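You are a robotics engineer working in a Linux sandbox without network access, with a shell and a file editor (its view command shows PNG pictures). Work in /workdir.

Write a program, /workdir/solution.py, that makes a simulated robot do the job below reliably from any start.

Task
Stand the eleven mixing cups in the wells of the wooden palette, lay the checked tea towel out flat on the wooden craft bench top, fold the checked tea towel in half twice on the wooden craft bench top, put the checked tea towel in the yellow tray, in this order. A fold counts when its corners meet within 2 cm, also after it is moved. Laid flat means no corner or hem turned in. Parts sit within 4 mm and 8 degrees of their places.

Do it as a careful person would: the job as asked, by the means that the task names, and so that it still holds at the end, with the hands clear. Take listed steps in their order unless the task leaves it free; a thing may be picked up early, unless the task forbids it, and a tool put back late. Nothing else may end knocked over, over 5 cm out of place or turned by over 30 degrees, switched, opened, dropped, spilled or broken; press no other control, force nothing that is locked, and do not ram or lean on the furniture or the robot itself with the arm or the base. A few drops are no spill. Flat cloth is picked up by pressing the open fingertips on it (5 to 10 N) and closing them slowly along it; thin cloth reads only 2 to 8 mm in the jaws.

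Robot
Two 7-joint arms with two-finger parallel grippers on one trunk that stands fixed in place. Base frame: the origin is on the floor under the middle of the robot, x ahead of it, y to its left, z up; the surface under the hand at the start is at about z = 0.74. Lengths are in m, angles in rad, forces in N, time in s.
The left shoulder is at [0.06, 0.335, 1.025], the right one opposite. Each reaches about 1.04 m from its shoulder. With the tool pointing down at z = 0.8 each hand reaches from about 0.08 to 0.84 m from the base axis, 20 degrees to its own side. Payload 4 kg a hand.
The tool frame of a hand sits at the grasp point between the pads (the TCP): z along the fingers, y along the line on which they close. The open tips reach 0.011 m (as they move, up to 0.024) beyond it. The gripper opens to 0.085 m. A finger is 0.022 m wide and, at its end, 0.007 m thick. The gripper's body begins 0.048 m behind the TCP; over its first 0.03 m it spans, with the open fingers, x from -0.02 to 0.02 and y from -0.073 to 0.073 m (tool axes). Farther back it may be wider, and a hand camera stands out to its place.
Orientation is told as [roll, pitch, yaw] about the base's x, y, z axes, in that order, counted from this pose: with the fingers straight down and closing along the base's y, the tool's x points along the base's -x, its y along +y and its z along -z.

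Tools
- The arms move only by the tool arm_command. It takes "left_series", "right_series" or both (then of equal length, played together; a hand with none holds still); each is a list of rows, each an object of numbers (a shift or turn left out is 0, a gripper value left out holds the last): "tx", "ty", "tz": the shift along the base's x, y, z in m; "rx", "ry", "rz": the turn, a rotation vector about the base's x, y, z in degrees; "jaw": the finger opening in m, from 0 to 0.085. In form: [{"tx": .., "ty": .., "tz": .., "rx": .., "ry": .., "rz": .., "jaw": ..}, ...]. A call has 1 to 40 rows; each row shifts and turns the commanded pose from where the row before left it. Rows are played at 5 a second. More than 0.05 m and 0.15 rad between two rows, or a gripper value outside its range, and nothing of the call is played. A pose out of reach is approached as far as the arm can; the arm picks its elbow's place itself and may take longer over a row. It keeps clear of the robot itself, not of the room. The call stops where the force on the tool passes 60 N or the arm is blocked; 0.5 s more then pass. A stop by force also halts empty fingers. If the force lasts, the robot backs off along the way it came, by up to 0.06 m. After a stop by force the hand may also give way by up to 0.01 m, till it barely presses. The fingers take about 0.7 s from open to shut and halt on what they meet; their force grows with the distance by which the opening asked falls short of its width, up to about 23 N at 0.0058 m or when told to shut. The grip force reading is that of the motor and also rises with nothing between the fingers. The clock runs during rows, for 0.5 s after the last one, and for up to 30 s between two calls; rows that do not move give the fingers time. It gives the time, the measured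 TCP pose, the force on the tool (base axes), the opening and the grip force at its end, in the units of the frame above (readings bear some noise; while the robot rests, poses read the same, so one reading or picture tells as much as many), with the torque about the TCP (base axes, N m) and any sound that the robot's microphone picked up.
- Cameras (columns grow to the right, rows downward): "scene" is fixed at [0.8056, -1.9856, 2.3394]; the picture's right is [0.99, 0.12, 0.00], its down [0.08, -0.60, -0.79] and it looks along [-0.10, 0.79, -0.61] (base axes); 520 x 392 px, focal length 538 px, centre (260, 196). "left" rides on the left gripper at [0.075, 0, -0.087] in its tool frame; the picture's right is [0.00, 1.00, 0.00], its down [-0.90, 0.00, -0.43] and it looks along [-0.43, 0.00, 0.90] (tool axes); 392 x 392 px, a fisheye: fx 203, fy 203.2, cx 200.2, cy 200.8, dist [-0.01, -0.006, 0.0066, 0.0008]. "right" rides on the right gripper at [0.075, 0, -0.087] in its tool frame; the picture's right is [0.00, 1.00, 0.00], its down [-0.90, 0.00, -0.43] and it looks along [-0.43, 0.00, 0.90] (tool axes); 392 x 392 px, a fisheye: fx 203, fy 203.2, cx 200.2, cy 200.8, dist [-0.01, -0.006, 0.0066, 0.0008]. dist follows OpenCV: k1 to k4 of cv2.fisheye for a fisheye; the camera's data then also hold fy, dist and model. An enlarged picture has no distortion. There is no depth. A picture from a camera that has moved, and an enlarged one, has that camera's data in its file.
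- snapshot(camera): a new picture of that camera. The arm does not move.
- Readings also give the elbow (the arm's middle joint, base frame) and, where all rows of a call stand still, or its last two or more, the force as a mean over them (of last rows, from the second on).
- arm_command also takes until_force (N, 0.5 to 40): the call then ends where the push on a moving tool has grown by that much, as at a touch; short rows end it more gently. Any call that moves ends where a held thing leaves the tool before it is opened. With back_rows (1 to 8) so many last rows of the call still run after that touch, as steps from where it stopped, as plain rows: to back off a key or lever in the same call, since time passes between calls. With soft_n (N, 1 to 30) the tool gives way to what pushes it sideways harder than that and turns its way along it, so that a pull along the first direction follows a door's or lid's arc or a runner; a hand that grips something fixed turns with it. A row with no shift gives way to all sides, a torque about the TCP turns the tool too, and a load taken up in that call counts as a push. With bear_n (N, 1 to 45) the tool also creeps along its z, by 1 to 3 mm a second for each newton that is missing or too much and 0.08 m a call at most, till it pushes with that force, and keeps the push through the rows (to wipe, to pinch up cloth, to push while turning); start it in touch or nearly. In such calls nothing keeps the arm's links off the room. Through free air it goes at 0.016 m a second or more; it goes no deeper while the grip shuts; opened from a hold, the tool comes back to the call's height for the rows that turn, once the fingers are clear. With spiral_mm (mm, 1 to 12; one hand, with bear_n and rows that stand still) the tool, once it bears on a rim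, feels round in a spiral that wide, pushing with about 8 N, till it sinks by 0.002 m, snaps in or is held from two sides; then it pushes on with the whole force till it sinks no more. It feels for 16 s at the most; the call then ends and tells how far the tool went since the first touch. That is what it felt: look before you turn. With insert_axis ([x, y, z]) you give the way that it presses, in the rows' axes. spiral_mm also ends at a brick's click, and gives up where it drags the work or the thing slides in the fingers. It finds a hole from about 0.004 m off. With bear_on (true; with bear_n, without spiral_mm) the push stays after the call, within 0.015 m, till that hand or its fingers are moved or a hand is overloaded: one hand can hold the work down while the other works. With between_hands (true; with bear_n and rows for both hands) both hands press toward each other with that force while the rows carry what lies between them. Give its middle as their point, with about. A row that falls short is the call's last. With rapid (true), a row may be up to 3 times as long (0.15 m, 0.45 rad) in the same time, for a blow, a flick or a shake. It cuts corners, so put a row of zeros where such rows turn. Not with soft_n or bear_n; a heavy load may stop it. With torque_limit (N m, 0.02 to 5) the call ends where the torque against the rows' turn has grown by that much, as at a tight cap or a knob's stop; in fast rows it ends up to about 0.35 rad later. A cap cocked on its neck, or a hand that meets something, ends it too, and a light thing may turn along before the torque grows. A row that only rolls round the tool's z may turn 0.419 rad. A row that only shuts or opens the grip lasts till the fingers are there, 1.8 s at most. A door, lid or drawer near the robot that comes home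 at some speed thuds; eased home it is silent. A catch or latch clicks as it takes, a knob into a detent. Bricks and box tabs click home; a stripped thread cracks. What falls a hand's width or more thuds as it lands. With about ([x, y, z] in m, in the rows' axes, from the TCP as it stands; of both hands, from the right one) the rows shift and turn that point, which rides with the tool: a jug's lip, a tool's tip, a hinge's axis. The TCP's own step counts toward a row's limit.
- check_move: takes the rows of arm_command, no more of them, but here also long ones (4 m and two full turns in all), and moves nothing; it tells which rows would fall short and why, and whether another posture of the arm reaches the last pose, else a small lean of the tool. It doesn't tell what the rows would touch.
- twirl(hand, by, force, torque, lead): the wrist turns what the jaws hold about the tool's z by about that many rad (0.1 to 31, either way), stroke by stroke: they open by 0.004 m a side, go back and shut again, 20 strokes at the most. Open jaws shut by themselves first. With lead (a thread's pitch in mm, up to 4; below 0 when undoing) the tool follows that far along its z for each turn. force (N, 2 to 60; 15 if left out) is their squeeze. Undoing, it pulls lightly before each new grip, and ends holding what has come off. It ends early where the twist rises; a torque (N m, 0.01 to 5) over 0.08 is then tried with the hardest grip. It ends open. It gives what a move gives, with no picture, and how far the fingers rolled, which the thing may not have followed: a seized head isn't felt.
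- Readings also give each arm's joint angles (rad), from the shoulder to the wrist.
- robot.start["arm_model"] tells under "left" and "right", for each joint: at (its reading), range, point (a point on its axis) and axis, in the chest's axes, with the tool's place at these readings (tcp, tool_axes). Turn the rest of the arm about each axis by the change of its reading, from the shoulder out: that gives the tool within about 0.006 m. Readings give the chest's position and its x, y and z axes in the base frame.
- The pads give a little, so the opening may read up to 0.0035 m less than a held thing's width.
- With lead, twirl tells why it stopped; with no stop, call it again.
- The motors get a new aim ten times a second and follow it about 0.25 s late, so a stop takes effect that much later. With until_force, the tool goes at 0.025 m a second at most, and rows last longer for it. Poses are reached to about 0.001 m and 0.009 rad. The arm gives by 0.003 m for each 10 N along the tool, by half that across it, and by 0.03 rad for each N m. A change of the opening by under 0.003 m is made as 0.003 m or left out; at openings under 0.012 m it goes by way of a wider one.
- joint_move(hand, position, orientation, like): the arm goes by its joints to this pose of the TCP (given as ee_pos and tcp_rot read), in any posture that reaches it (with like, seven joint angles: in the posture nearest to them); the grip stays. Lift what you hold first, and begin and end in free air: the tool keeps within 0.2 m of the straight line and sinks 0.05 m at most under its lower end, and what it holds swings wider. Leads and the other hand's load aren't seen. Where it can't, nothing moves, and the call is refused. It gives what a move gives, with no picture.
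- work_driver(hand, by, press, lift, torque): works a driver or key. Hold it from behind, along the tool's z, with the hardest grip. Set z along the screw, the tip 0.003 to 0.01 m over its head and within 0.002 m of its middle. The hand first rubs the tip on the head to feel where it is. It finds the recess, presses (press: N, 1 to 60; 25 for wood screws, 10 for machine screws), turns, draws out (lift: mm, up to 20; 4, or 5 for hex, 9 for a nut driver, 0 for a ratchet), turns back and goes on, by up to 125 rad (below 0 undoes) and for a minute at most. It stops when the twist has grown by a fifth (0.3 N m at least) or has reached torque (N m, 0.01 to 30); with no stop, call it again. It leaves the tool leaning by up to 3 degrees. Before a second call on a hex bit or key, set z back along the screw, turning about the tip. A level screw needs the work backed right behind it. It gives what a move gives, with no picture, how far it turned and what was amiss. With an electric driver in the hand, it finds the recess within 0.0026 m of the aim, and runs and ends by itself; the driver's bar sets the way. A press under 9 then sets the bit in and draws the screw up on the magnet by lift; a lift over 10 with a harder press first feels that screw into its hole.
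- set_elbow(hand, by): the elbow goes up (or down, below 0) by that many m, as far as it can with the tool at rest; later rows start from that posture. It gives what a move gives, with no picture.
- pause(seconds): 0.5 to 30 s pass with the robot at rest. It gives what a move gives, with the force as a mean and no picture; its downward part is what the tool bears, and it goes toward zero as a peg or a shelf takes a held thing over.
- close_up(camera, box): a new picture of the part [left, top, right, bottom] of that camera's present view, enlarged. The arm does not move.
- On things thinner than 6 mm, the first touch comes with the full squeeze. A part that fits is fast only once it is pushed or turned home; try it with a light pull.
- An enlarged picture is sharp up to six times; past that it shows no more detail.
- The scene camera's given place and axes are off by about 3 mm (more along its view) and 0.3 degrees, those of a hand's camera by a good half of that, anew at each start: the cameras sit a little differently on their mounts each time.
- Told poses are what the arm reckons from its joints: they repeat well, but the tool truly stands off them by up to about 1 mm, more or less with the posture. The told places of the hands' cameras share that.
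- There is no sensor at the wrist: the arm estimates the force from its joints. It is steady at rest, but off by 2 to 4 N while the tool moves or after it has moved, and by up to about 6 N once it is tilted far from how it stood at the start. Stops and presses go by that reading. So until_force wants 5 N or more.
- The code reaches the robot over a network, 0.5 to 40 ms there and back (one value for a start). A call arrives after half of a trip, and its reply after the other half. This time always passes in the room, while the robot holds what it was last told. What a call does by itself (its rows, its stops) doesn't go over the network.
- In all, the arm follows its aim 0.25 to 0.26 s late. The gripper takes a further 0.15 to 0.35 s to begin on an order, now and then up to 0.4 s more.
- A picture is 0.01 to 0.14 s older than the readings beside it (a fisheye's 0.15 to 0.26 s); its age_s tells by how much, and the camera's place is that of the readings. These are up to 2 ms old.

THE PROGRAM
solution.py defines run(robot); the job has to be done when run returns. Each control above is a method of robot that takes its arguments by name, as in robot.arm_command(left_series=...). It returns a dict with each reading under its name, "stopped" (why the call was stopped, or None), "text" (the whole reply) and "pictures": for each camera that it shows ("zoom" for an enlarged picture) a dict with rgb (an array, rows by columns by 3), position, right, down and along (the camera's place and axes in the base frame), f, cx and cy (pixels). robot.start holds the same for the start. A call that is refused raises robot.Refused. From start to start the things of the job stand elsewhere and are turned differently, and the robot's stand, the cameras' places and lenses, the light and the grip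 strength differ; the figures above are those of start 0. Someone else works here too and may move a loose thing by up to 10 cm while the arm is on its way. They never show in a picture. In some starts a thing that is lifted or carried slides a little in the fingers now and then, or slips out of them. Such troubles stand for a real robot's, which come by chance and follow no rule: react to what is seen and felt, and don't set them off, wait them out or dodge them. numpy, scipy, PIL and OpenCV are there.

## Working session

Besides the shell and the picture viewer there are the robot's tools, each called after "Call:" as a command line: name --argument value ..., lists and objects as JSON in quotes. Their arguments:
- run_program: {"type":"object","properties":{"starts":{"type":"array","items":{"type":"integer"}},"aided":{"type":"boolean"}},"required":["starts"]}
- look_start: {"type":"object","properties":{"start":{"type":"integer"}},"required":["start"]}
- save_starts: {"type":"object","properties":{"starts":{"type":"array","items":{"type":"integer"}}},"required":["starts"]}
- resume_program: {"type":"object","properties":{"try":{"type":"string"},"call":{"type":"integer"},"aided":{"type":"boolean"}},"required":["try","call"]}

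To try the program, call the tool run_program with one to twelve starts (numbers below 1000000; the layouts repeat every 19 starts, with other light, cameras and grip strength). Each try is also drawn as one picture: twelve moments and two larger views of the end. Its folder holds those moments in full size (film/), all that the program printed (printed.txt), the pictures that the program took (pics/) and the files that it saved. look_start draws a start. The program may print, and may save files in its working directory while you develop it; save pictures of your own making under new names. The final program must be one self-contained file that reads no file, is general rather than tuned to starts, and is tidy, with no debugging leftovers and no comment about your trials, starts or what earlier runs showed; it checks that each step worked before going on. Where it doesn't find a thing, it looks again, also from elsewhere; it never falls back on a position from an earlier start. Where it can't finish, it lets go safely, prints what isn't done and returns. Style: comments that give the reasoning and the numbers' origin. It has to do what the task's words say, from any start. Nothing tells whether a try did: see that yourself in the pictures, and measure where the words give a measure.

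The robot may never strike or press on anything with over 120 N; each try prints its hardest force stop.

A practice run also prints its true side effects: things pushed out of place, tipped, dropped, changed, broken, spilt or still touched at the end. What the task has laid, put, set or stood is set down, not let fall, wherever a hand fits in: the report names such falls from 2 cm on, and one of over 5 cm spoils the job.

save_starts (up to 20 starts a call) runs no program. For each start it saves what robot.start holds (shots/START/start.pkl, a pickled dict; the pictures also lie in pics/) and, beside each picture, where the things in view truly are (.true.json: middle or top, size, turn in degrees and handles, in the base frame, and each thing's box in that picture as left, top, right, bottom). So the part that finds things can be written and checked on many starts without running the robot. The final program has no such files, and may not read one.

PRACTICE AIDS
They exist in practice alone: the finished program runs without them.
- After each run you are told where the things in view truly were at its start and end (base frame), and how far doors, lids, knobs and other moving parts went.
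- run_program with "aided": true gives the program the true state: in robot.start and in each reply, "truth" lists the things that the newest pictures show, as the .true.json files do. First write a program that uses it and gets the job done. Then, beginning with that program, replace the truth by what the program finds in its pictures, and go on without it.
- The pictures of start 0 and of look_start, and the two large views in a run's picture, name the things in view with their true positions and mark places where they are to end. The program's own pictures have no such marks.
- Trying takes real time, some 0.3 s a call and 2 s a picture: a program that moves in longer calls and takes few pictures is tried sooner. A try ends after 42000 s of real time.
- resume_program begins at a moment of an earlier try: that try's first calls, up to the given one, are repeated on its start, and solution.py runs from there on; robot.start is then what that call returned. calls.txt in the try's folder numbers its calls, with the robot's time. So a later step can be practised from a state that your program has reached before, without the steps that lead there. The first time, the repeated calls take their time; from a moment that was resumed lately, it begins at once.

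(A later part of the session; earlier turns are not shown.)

View /workdir/view/m.jpg

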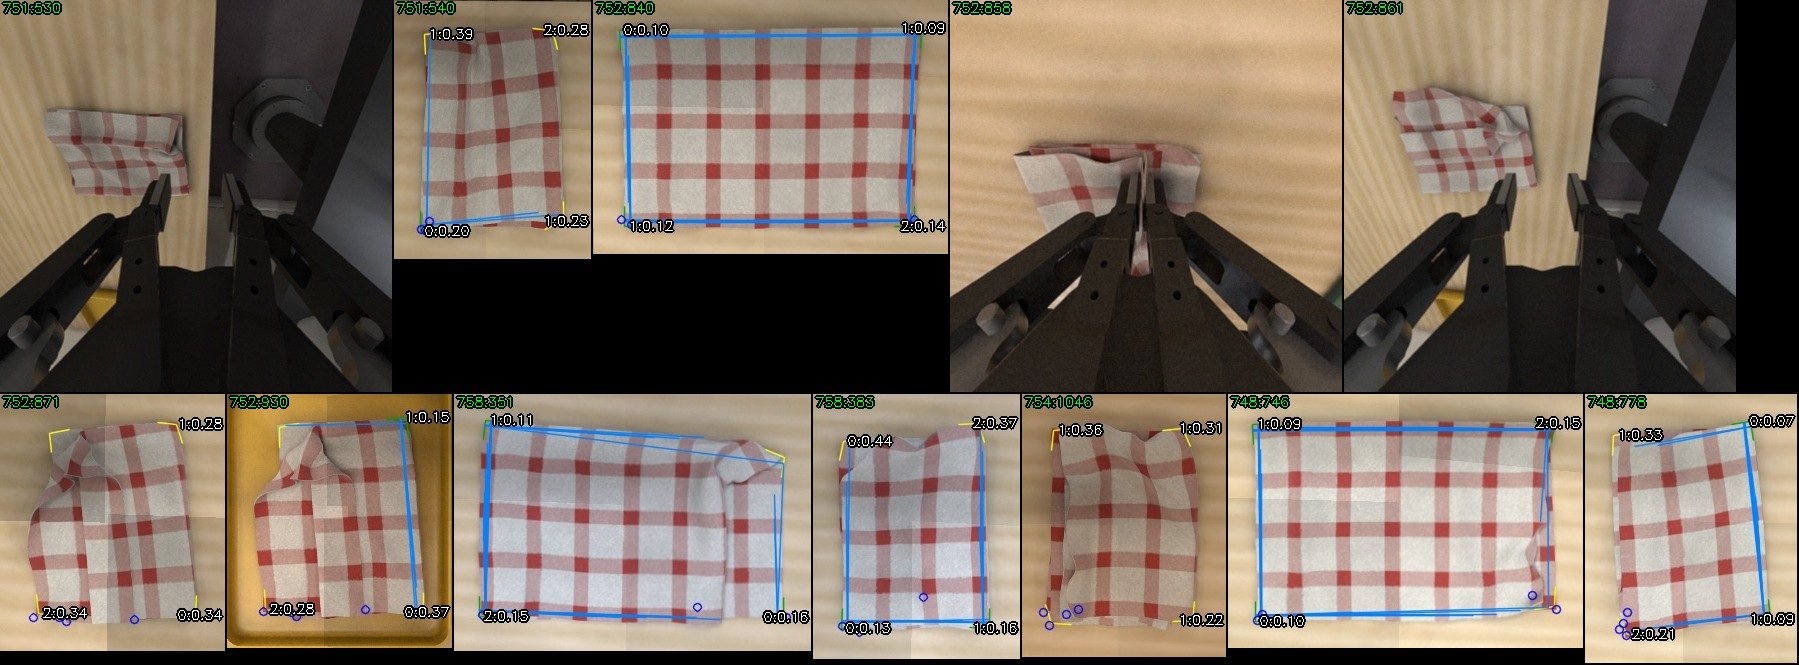

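```bash
cd /workdir && cat dev/est_data.py | head -40; grep -A1 -B3 'flat 40.9' runs/084_start751/log.txt | cut -c1-200; ls runs | grep -E '^0(74|8[0-4])' | cut -c1-3 | uniq -c
```

```text
# cache the views of each fold attempt: python3 dev/est_data.py RUN
import sys,pickle,os; sys.path.insert(0,'/workdir/dev')
from folds import *
import sol as so
so.log=lambda *a:None; so.dev_gap=lambda *a:None
def view_at(d,call,z,before=False):
    F={int(f.split('_')[-1][:-4]):f for f in glob.glob(d+'/v*_towel_*.jpg')}
    c=max(k for k in F if k<=call); D=pickle.load(open(d+'/d'+os.path.basename(F[c])[1:4]+'_towel.pkl','rb'))
    return so.TowelView(D['pictures'],D['low'],D['high'],D['edge_x'],z)
def labels(a):
    C=a['res'][0][1]; H=a['Tcarried'][0]; F=a['flat']
    sides=[np.linalg.norm(F[(i+1)%4]-F[i]) for i in range(4)]
    k=int(np.argmin([sides[0]+sides[2],sides[1]+sides[3]])); h1,h2=[k,k+1],[k+2,(k+3)%4]
    top,low=(h1,h2) if H[h1,0].mean()>H[h2,0].mean() else (h2,h1)
    tl,tr=sorted(top,key=lambda i:-C[i,1]); bl,br=sorted(low,key=lambda i:-C[i,1])
    return [bl,tl,tr,br]
def best_layer(view,size):
    # the stripe senses that fit best stand in for the tracked ones
    def score(st):
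        L=so.TopLayer(view,None,np.array(st),np.array(size)).seen_in(view)
        p=np.array(size)/2; return np.linalg.norm(L.find(p)-view.centre),L
    return min((score(st) for st in so.itertools.product((1,-1),repeat=2)),key=lambda q:q[0])[1]
if __name__=='__main__':
    out=[]
    for a in A:
        if not a['res']: continue
        o=labels(a); r=dict(name=f"{a['start']}@{a['call']}",flat=view_at(a['dir'],a['call'],so.CLOTH_Z),flatC=a['flat'][o])
        r['strip']=view_at(a['dir'],a['res'][0][0],so.CLOTH_Z+so.LAYER); r['stripC']=a['res'][0][1][o]; r['packets']=[]
        seen=set()
        for n,C,s in a['res']:
            if ('share 0.2' in s or 'share 0.3' in s) and n not in seen:
                seen.add(n); tray=len(seen)>2
                r['packets'].append((view_at(a['dir'],n,so.TRAY_FLOOR_Z+4*so.LAYER if tray else so.CLOTH_Z+3*so.LAYER),C[o]))
        out.append(r)
    for r in out:
        for v in [r['flat'],r['strip']]+[p[0] for p in r['packets']]:
            for k in ('redness','yellowness','brightness'): delattr(v,k)
    pickle.dump(out,open(f'/tmp/est_{run}.pkl','wb'))
    print(len(out))
[540 715s 2706r]   TRUE  [[0.578, -0.184, 0.744], [0.57, -0.183, 0.742], [0.579, -0.187, 0.747], [0.578, -0.191, 0.743]] 0.24 0.77
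[543 718s 2709r]   layers [[2.0, 2.0], [4.0, -2.0], [6.0, -4.0], [8.0, -7.0], [-1.0, 33.0]]
[543 718s 2709r]   layers [[2.0, 2.0], [4.0, -2.0], [6.0, -4.0], [8.0, -7.0], [-1.0, 33.0]]
[543 718s 2709r] RESULT standing 0.8 flat 40.9 est 40.9
[543 718s 2709r] RESULT [ 4.  7. 11.] share 0.239 body [-8.  3.] box [-2.  6.]
     12 074
      1 080
     12 081
      1 082
     12 083
     12 084
```

```bash
cd /workdir; ls; wc -l src/*
```

```text
dev
log.txt
pics
runs
shots
solution.py
src
src_bak10
src_bak11
src_bak12
src_bak13
src_bak14
src_bak15
src_bak16
src_bak17
src_bak18
src_bak19
src_bak20
src_bak21
src_bak22
src_bak23
src_bak8
src_bak9
start0
view
    77 src/p0_head.py
   245 src/p1_arms.py
   158 src/p2_views.py
   139 src/p3_bench.py
   188 src/p4_cups_seen.py
   277 src/p5_cups_job.py
   326 src/p6_towel_seen.py
   410 src/p7_towel_hands.py
   451 src/p8_towel_job.py
   147 src/p9_run.py
  2418 total
```

```bash
cd /workdir; cat src/p7*
```

```text
# ----------------------------------------------------------------------------------------
# Handling the towel
# ----------------------------------------------------------------------------------------

PINCH_FORCE = 9       # the upper end of the 5 to 10 N that flat cloth wants
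PLEAT_OPENING = 0.04  # a narrower pinch raises too little cloth, a wider one bunches it
CORNER_INSET = 0.035  # a corner pinched within 2.5 cm of its point may stay creased for good
LEAST_SPAN = 0.21     # at 0.185 m the two cameras touch
LEAST_CLEARANCE = 0.015
HEM_FLAP = 0.052      # from the hem to the inner finger; the outer one is just on the cloth


@dataclass
class Lane:
    """The free strip of bench between the board and the tray."""
    edge_x: float
    right_y: float
    tray: Rectangle

    @property
    def left_y(self):
        return self.tray.corners[:, 1].min()

    @property
    def middle(self):
        return np.array([self.place(TOWEL_LENGTH)[0], (self.right_y + self.left_y) / 2])

    def place(self, depth):
        """Where the flat towel's centre belongs if it measures `depth` along x: clear of the
        bench's edge, the board and the robot, and where either hand reaches its far hem."""
        spare = (TOWEL_LENGTH - depth) / 4
        return np.array([max(self.edge_x + 0.025, 0.36) + spare + depth / 2,
                         max(self.right_y + 0.04 + TOWEL_LENGTH / 2, -0.01)])

    def has_room(self, point):
        """Whether a finger can come down here, on the bench or in the tray."""
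        in_lane = self.right_y + 0.01 < point[1] < self.left_y + 0.1 and point[0] > self.edge_x + 0.008
        from_tray = self.tray.outside(point)
        return from_tray < -0.018 or (in_lane and from_tray > 0.015)


@dataclass
class Grip:
    """Where a hand pinches up a pleat."""
    hand: str
    point: np.ndarray
    along: np.ndarray   # the pleat's direction; the cloth hangs straight if it faces the other hand
    inward: np.ndarray  # from the hem into the cloth; zero where there is no hem to go by
    opening: float
    flap: float = 0.0   # the cloth between the hem and the inner finger
    heading: float = None  # if the hand is to keep it; else it turns to face the other hand
    lean: int = 0       # towards the heading, as far as the reach allows
    twist: float = 0.0  # added to the heading while it pinches
    top: float = 0.0    # how high the cloth may be piled there
    travel: tuple = (0.0, 0.0)  # how far it is to slide, for which it needs reach too

    @classmethod
    def on_hem(cls, hand, hem_point, along, cloth_point, opening, flap):
        """One finger behind the other as seen from the hem."""
        inward = np.sign(cross(along, cloth_point - hem_point)) * direction(bearing(along) + 90)
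        return cls(hand, hem_point + (flap - opening / 2) * inward, along, inward, opening, flap)

    @classmethod
    def on_tip(cls, hand, tip, inward, depth=0.055, opening=0.055):
        """Crosswise, this far in from a tip. Wide open, it takes hold of any number of layers."""
        return cls(hand, tip.point + depth * inward, inward, np.zeros(2), opening, top=0.1 * depth)

    @classmethod
    def on_corner(cls, hand, corner, inset):
        if not corner.real:
            return cls.on_tip(hand, corner, corner.inward, 0.05)
        along, across = corner.hems
        return cls.on_hem(hand, corner.point + inset * along, along, corner.point + across,
                          PLEAT_OPENING, HEM_FLAP)

    def fingers(self):
        """Where the two open tips come down."""
        out = (self.opening + FINGER_THICKNESS) / 2 * direction(bearing(self.along) + self.twist + 90)
        return self.point + [out, -out]

    def headings(self):
        """The heading for pinching, and the one that turns the pleat to the other hand. The
        camera goes on the inner side unless the wrist's range of 175 degrees forbids it."""
        if self.heading is not None:
            return self.heading + self.twist, self.heading
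        for flip in (0, 180):
            facing = (flip - 90) * SIDE[self.hand]
            heading = wrap(bearing(self.along) + flip, facing)
            if abs(heading - azimuth(self.hand, self.point)) < 155:
                break
        return heading, facing

    def pose(self, height):
        """With the open tips this high over the bench. Both tips must press alike, so the hand
        may lean only about the line on which they close."""
        heading = self.headings()[0]
        for lean in sorted(range(-30, 35, 5), key=lambda lean: abs(lean - self.lean)):
            z = BENCH_Z + height + FINGER_WIDTH / 2 * abs(direction(lean)[1])
            pose = tool_pose(at_height(self.point, z), heading, lean, offset=(0, 0, tip_length(self.opening)))
            if in_reach(self.hand, pose) and in_reach(self.hand, shifted(pose, *self.travel)):
                return pose
        raise Trouble(f"the {self.hand} hand cannot pinch at {np.round(self.point, 2)}")


class Ridge:
    """A pleat right across the towel, which both hands move as one piece and lay along a way."""

    def __init__(self, grips, way):
        self.grips, self.way = grips, way
        self.middle = (grips[0].point + grips[1].point) / 2
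        # It turns square to the way; in doubt so that the left hand comes to the left.
        angle = wrap(bearing(grips[0].point - grips[1].point), 90)
        self.turn = wrap(bearing(way) + 90, 90 + 0.7 * (angle - 90), 180) - angle

    def pose(self, grip, middle, height, tilt=0.0, turned=1.0):
        """At a station: the middle between the fingertips, their height, how far the crest is
        tilted forwards, and how much of the turn is made."""
        turn = Rotation.from_euler("z", turned * self.turn, degrees=True)
        roll = Rotation.from_rotvec(tilt * np.cross(UP, at_height(self.way, 0)), degrees=True)
        heading = grip.heading + grip.twist * (height == 0)
        axes = (roll * turn).as_matrix() @ tool_axes(tool_pose(np.zeros(3), heading, grip.lean))
        corner = FINGER_WIDTH / 2 * abs(axes[2, 0])
        from_middle = turn.apply(at_height(grip.point - self.middle, 0))
        tip = at_height(middle, BENCH_Z + height + corner) + from_middle
        return pose_of(tip - axes @ SHUT_TIP, axes, grip.heading + turned * self.turn)

    def paths(self, stations):
        return {grip.hand: [self.pose(grip, *station) for station in stations] for grip in self.grips}

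    def can_follow(self, stations):
        """The last joint ends at 175 degrees, and it must spin where the wrist is nearly straight."""
        for station in stations:
            poses = {grip.hand: self.pose(grip, *station) for grip in self.grips}
            bends, twists = np.transpose([wrist_angles(hand, pose) for hand, pose in poses.items()])
            if bends.min() < 10 or np.abs(twists).max() > 155 or clearance(poses) < LEAST_CLEARANCE \
                    or not all(in_reach(hand, pose) for hand, pose in poses.items()):
                return False
        return True


class ClothHands:
    """What the hands can do with the towel."""

    def __init__(self, eyes, lane):
        self.eyes, self.arms, self.lane = eyes, eyes.arms, lane
        self.held = {}
        self.track = lane.middle[1]  # the y between the hands while they hold the towel spread
        self.drawn = None  # the way in which it was drawn out, if one hand put it down last
        self.looking = None  # the hand whose camera took the last view

    def rest(self, hand):
        self.arms.move({hand: resting_pose(hand, -90 * SIDE[hand])}, rapid=True)

    def look(self, spot=None, height=0.43, z=CLOTH_Z):
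        """A sharp top view of the whole towel, which is searched for if it is not at the spot.
        The right camera is the calibrated one, but only the left one gets over the tray."""
        lane = self.lane
        search = [lane.place(TOWEL_LENGTH), lane.tray.centre, lane.middle - [0, 0.3], lane.middle + [0.2, 0]]
        spot = search.pop(0) if spot is None else spot
        for centrings in (2, 1, 0):
            view = None
            while view is None:
                hand = "left" if spot[1] > lane.left_y - 0.05 else "right"
                hand = OTHER[hand] if hand in self.held else hand
                poses = {hand: viewing_pose(hand, spot, height, -90 * SIDE[hand])}
                if not self.held:
                    poses[OTHER[hand]] = resting_pose(OTHER[hand], 90 * SIDE[hand])
                self.arms.move(poses, jaw=JAW_MAX, rapid=True)
                pictures = [self.eyes.snapshot(hand)]
                try:
                    view = TowelView(pictures, (lane.edge_x - 0.02, spot[1] - 0.4),
                                     (1.0, spot[1] + 0.4), lane.edge_x)
                except OutOfSight:
                    if self.held or not search:
                        raise
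                    spot = search.pop(0)
            low, high = view.edge.min(axis=0) - 0.025, view.edge.max(axis=0) + 0.025
            if self.held or not centrings or not view.cut_off.any():
                break
            spot = 0.85 * (low + high) / 2 + 0.15 * view.edge[view.cut_off].mean(axis=0)
        self.looking = hand
        pictures += self.eyes.tiles(hand, low, high, z)
        view = TowelView(pictures, low, high, lane.edge_x, z)
        dev_towel(view, pictures, lane)  # DEV
        return view

    def tip_height(self, view, corner, spot, height):
        """How high a corner's tip stands over the plane of the last view, or 0 if that does not
        show. The same camera looks at it again, from this high above another spot."""
        hand, low, high = self.looking, corner.point - 0.11, corner.point + 0.11
        aside = shifted(resting_pose(OTHER[hand], 90 * SIDE[hand]), y=-0.03 * SIDE[hand], z=0.05)
        over = viewing_pose(hand, spot, height, -90 * SIDE[hand])
        self.arms.move({hand: over, OTHER[hand]: aside}, rapid=True)
        picture = self.eyes.close_up(hand, low, high, view.z)
        dump('tip', picture=picture, low=low, high=high, corner=corner.point, inward=corner.inward, z=view.z)  # DEV
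        try:
            return view.tip_height(corner, TowelView([picture], low, high, self.lane.edge_x, view.z))
        except OutOfSight:
            log('  NO TIP')  # DEV
            return 0.0

    def can_pinch(self, grips, onward=None):
        """Whether the hands can take these grips, and go on along paths."""
        try:
            paths = {grip.hand: [grip.pose(0.09), grip.pose(0.0)] for grip in grips}
        except Trouble:
            return False
        poses = {hand: resting_pose(hand, -90 * SIDE[hand]) for hand in HANDS}
        poses.update({hand: self.arms.aim[hand] for hand in self.held})
        poses.update({hand: path[-1] for hand, path in paths.items()})
        if clearance(poses) < LEAST_CLEARANCE:
            return False
        for hand, path in (onward or {}).items():
            paths[hand] += path
        fingers = np.vstack([grip.fingers() for grip in grips])
        return all(map(self.lane.has_room, fingers)) and self.arms.can_move(paths)

    def approach(self, grips):
        self.arms.move({grip.hand: grip.pose(0.09) for grip in grips}, rapid=True,
                       jaw={grip.hand: grip.opening for grip in grips})
        self.arms.move({grip.hand: [grip.pose(grip.top + height) for height in (0.025, 0.012, 0.005)]
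                        for grip in grips})

    def slide(self, grips, *shifts):
        """Press the open tips on the cloth and slide it: it clings to them better than to the
        bench. Each of the shifts holds one vector for each grip, counted from its start."""
        self.approach(grips)
        hands = [grip.hand for grip in grips]
        self.arms.set_jaws(hands, *[grips[0].opening] * 3, bear_n=6)
        self.arms.move({hand: [shifted(self.arms.aim[hand], *shift) for shift in path]
                        for hand, *path in zip(hands, *shifts)}, step=0.015, bear_n=6)
        log('slid', [self.arms.force(h) for h in hands])  # DEV
        self.arms.shift(hands, z=0.08)

    def press_tip(self, corner):
        """Stroke the shut fingers outwards over a corner whose tip stands up, and press it down."""
        hand = "left" if corner.point[1] > self.lane.middle[1] else "right"
        grip = Grip(hand, corner.point + 0.032 * corner.inward, direction(bearing(corner.inward) + 90),
                    np.zeros(2), 0.0, travel=-0.024 * corner.inward)
        log('== press', corner.point)  # DEV
        self.rest(OTHER[hand])
        if self.can_pinch([grip]):
            self.approach([grip])
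            self.arms.shift([hand], *grip.travel, step=0.006)
            self.arms.set_jaws([hand], 0, 0, 0, bear_n=6)
            log('pressed', self.arms.force(hand), self.tip(hand))  # DEV
            self.arms.shift([hand], z=0.08)

    def pinch(self, grips):
        """Press the open tips on the cloth and shut them slowly. At a hem the hand moves inward
        as they shut, so that the inner finger stands still and pins the towel where it lies."""
        arms = self.arms
        self.approach(grips)
        steps = round(max(grip.opening for grip in grips) / 0.005)
        pressing = 6 + round(max(grip.top for grip in grips) / 0.003)  # it creeps 3 mm a row
        series = {}
        for grip in grips:
            widths = np.linspace(grip.opening, 0, steps + 1)[1:]
            # A row without any shift would wait a second for the fingers.
            shift = at_height(grip.inward * grip.opening / 2 / steps, -0.0001)
            closing = [dict(zip(ROW_KEYS, shift.tolist()), jaw=width) for width in widths.tolist()]
            series[f"{grip.hand}_series"] = [{"jaw": grip.opening}] * pressing + closing + [{"jaw": 0}] * 3
        stopped = arms.call("arm_command", **series, bear_n=PINCH_FORCE)["stopped"]
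        for grip in grips:
            arms.resync(grip.hand)
            self.held[grip.hand] = grip
        log('pinched', [(g.hand, g.point, arms.opening(g.hand), arms.force(g.hand), arms.aim[g.hand][2]) for g in grips])  # DEV
        if stopped:
            self.let_go(grip.hand for grip in grips)
            raise Slipped(stopped)
        self.check_hold(0.0013)
        arms.shift([grip.hand for grip in grips], z=0.02, step=0.011)
        log('  lifted', [arms.opening(g.hand) for g in grips])  # DEV
        self.check_hold(0.0013)
        self.drawn = np.zeros(2)

    def check_hold(self, least=0.0005, hands=None):
        """Two layers keep the jaws 1.5 mm or more apart; empty, they read 0."""
        for hand in hands or self.held:
            if self.arms.opening(hand) < least:
                raise Slipped(f"the {hand} hand holds no cloth")

    def let_go(self, hands):
        hands = list(hands)
        self.arms.set_jaws(hands, 0.055)
        for hand in hands:
            self.held.pop(hand, None)
        self.arms.shift(hands, z=0.08, step=0.025)

    def holding_pose(self, hand, xy, height):
        return reaching_pose(hand, at_height(xy, BENCH_Z + height), self.held[hand].headings()[1], SHUT_TIP)

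    def side_by_side(self, span, *stations):
        """Paths of both hands, a span apart, through stations given as (x, height)."""
        return {hand: [self.holding_pose(hand, (x, self.track + SIDE[hand] * span / 2), height)
                       for x, height in stations] for hand in HANDS}

    def plan_ridge(self, orders, opening, way, stations, twist=0.0):
        """How to hold a ridge at its two ends, which may go to the left and right hand in any of
        the given orders: with the hands as upright as they can be if they are to take it through
        the stations without touching each other. Returns None if there is no way."""
        for leans in sorted(itertools.product(range(0, 40, 10), repeat=2), key=np.linalg.norm):
            for ends, flips in itertools.product(orders, itertools.product((1, -1), repeat=2)):
                grips = []
                for hand, point, lean, flip in zip(HANDS, ends, leans, flips):
                    along = flip * unit(np.mean(ends, axis=0) - point)
                    heading = wrap(bearing(along), azimuth(hand, point))
                    grips.append(Grip(hand, point, along, np.zeros(2), opening,
                                      heading=heading, lean=flip * lean, twist=twist))
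                ridge = Ridge(grips, way)
                if ridge.can_follow([(ridge.middle, 0, 0, 0), *stations]) \
                        and self.can_pinch(grips, ridge.paths(stations)):
                    log('  ridge', [(g.hand, g.point, round(g.heading), g.lean) for g in grips])  # DEV
                    return ridge
        return None

    def carry(self, ridge, stations):
        self.arms.move(ridge.paths(stations), step=0.02)
        log('  tips', [self.tip(h) for h in self.held], [self.arms.opening(h) for h in self.held]); log_towel('carried')  # DEV
        self.check_hold()

    def leave(self, ridge):
        """Open the jaws a little and draw them off forwards, so that the ridge tips over that way."""
        self.arms.set_jaws(HANDS, 0.03)
        self.held.clear()
        self.arms.move({hand: [shifted(self.arms.aim[hand], *ahead * ridge.way, up)
                               for ahead, up in ((0.04, 0.025), (0.06, 0.09))] for hand in HANDS}, step=0.015)

    def tip(self, hand):
        pose = self.arms.pose(hand)
        return pose[:3] + tool_axes(pose) @ SHUT_TIP

    def span(self):
        return np.linalg.norm(self.tip("left") - self.tip("right"))

    def diagonal(self, hand):
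        """The far and the near end of a hand's longest way across the lane."""
        side, y = SIDE[hand], self.lane.middle[1]
        return np.array([[0.74, y - 0.13 * side], [max(self.lane.edge_x + 0.03, 0.33), y + 0.22 * side]])

    def trail(self, hand):
        """Let the towel hang from one hand, so that a corner is lowest, and draw it across the
        lane on a shallow slope: friction rolls that corner out flat. Returns the way drawn."""
        start, end = self.diagonal(hand)
        clear = TOWEL_DIAGONAL + 0.01
        self.arms.move({hand: [self.holding_pose(hand, self.lane.middle, 0.3),
                               self.holding_pose(hand, start, clear)]})
        log_towel('hang')  # DEV
        self.arms.move({hand: [self.holding_pose(hand, start, clear - 0.06),
                               self.holding_pose(hand, (start + end) / 2, 0.28),
                               self.holding_pose(hand, end, 0.13)]}, step=0.035)
        self.check_hold()
        return start, end

    def put_down(self, hand):
        """Draw the towel out on the bench at its full length, and let go."""
        far, near = self.diagonal(hand)
        self.arms.move({hand: [self.holding_pose(hand, near, 0.34),
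                               self.holding_pose(hand, far + 0.1 * (near - far), 0.03)]})
        self.let_go([hand])
        self.drawn = unit(far - near)

    def hang(self, way, span):
        """Lift the towel clear with both hands, at the place from which it will be laid. The
        hands swing into line about their middle, so that they keep their distance."""
        middle = self.lane.middle[0]
        top = (middle - 0.24 if way > 0 else middle + 0.27, TOWEL_LENGTH)
        paths = self.side_by_side(span, (middle, 0.25), top)
        halfway = {hand: (self.arms.aim[hand] + paths[hand][0]) / 2 for hand in HANDS}
        apart = (halfway["left"] - halfway["right"])[:3]
        for hand in HANDS:
            paths[hand].insert(0, shifted(halfway[hand], *SIDE[hand] * (span * unit(apart) - apart) / 2))
        self.arms.move(paths)
        self.check_hold()

    def stretch(self, way):
        """Hang the towel and draw it taut; returns a span at which it is just slack again."""
        self.hang(way, max(self.span() - 0.015, LEAST_SPAN))
        more = (TOWEL_DIAGONAL - self.span()) / 2
        apart = {hand: self.holding_pose(hand, self.tip(hand)[:2] + [0, SIDE[hand] * more], TOWEL_LENGTH)
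                 for hand in HANDS}
        self.arms.move(apart, step=0.005, until_force=6)
        log('  stretched', self.span(), self.arms.force('left'), self.arms.force('right')); log_towel()  # DEV
        self.check_hold()
        return max(self.span() - 0.012, LEAST_SPAN)

    def draw_over_edge(self, span, depth):
        """Let the lower hem hang 4 cm below the bench top and draw it up over the near edge,
        which catches and opens a tip that is tucked under too tightly to roll out."""
        edge, low = self.lane.edge_x, depth - HEM_FLAP - 0.045
        out = (edge - 0.028, low + 0.07)
        drawing = self.side_by_side(span, out, (out[0], low), (edge + 0.035, low), (edge + 0.15, low + 0.01))
        if self.arms.can_move(drawing):
            log('== edge')  # DEV
            self.arms.move(self.side_by_side(span, out), step=0.02)
            self.check_hold()
            self.arms.move(drawing, step=0.01)

    def lay(self, way, span, depth, end):
        """Lay down the towel, which hangs `depth` low, while the hands move to x = `end`: away
        from the robot (way 1) or towards it (way -1)."""
        start, _, z = self.tip("left")
        if all(grip.flap for grip in self.held.values()):  # going back a little spreads the flap
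            last = [(end + way * 0.02, 0.028), (end + way * 0.01, 0.012), (end - way * 0.008, 0.004)]
        else:  # a corner may dangle under a hand, and is not to be creased
            last = [(end - way * 0.03, 0.03), (end, 0.018)]
        self.arms.move(self.side_by_side(span, (start, min(depth - 0.02, z - BENCH_Z)), *last), step=0.03)
        log_towel('laid')  # DEV
        self.check_hold()
        self.let_go(HANDS)
```

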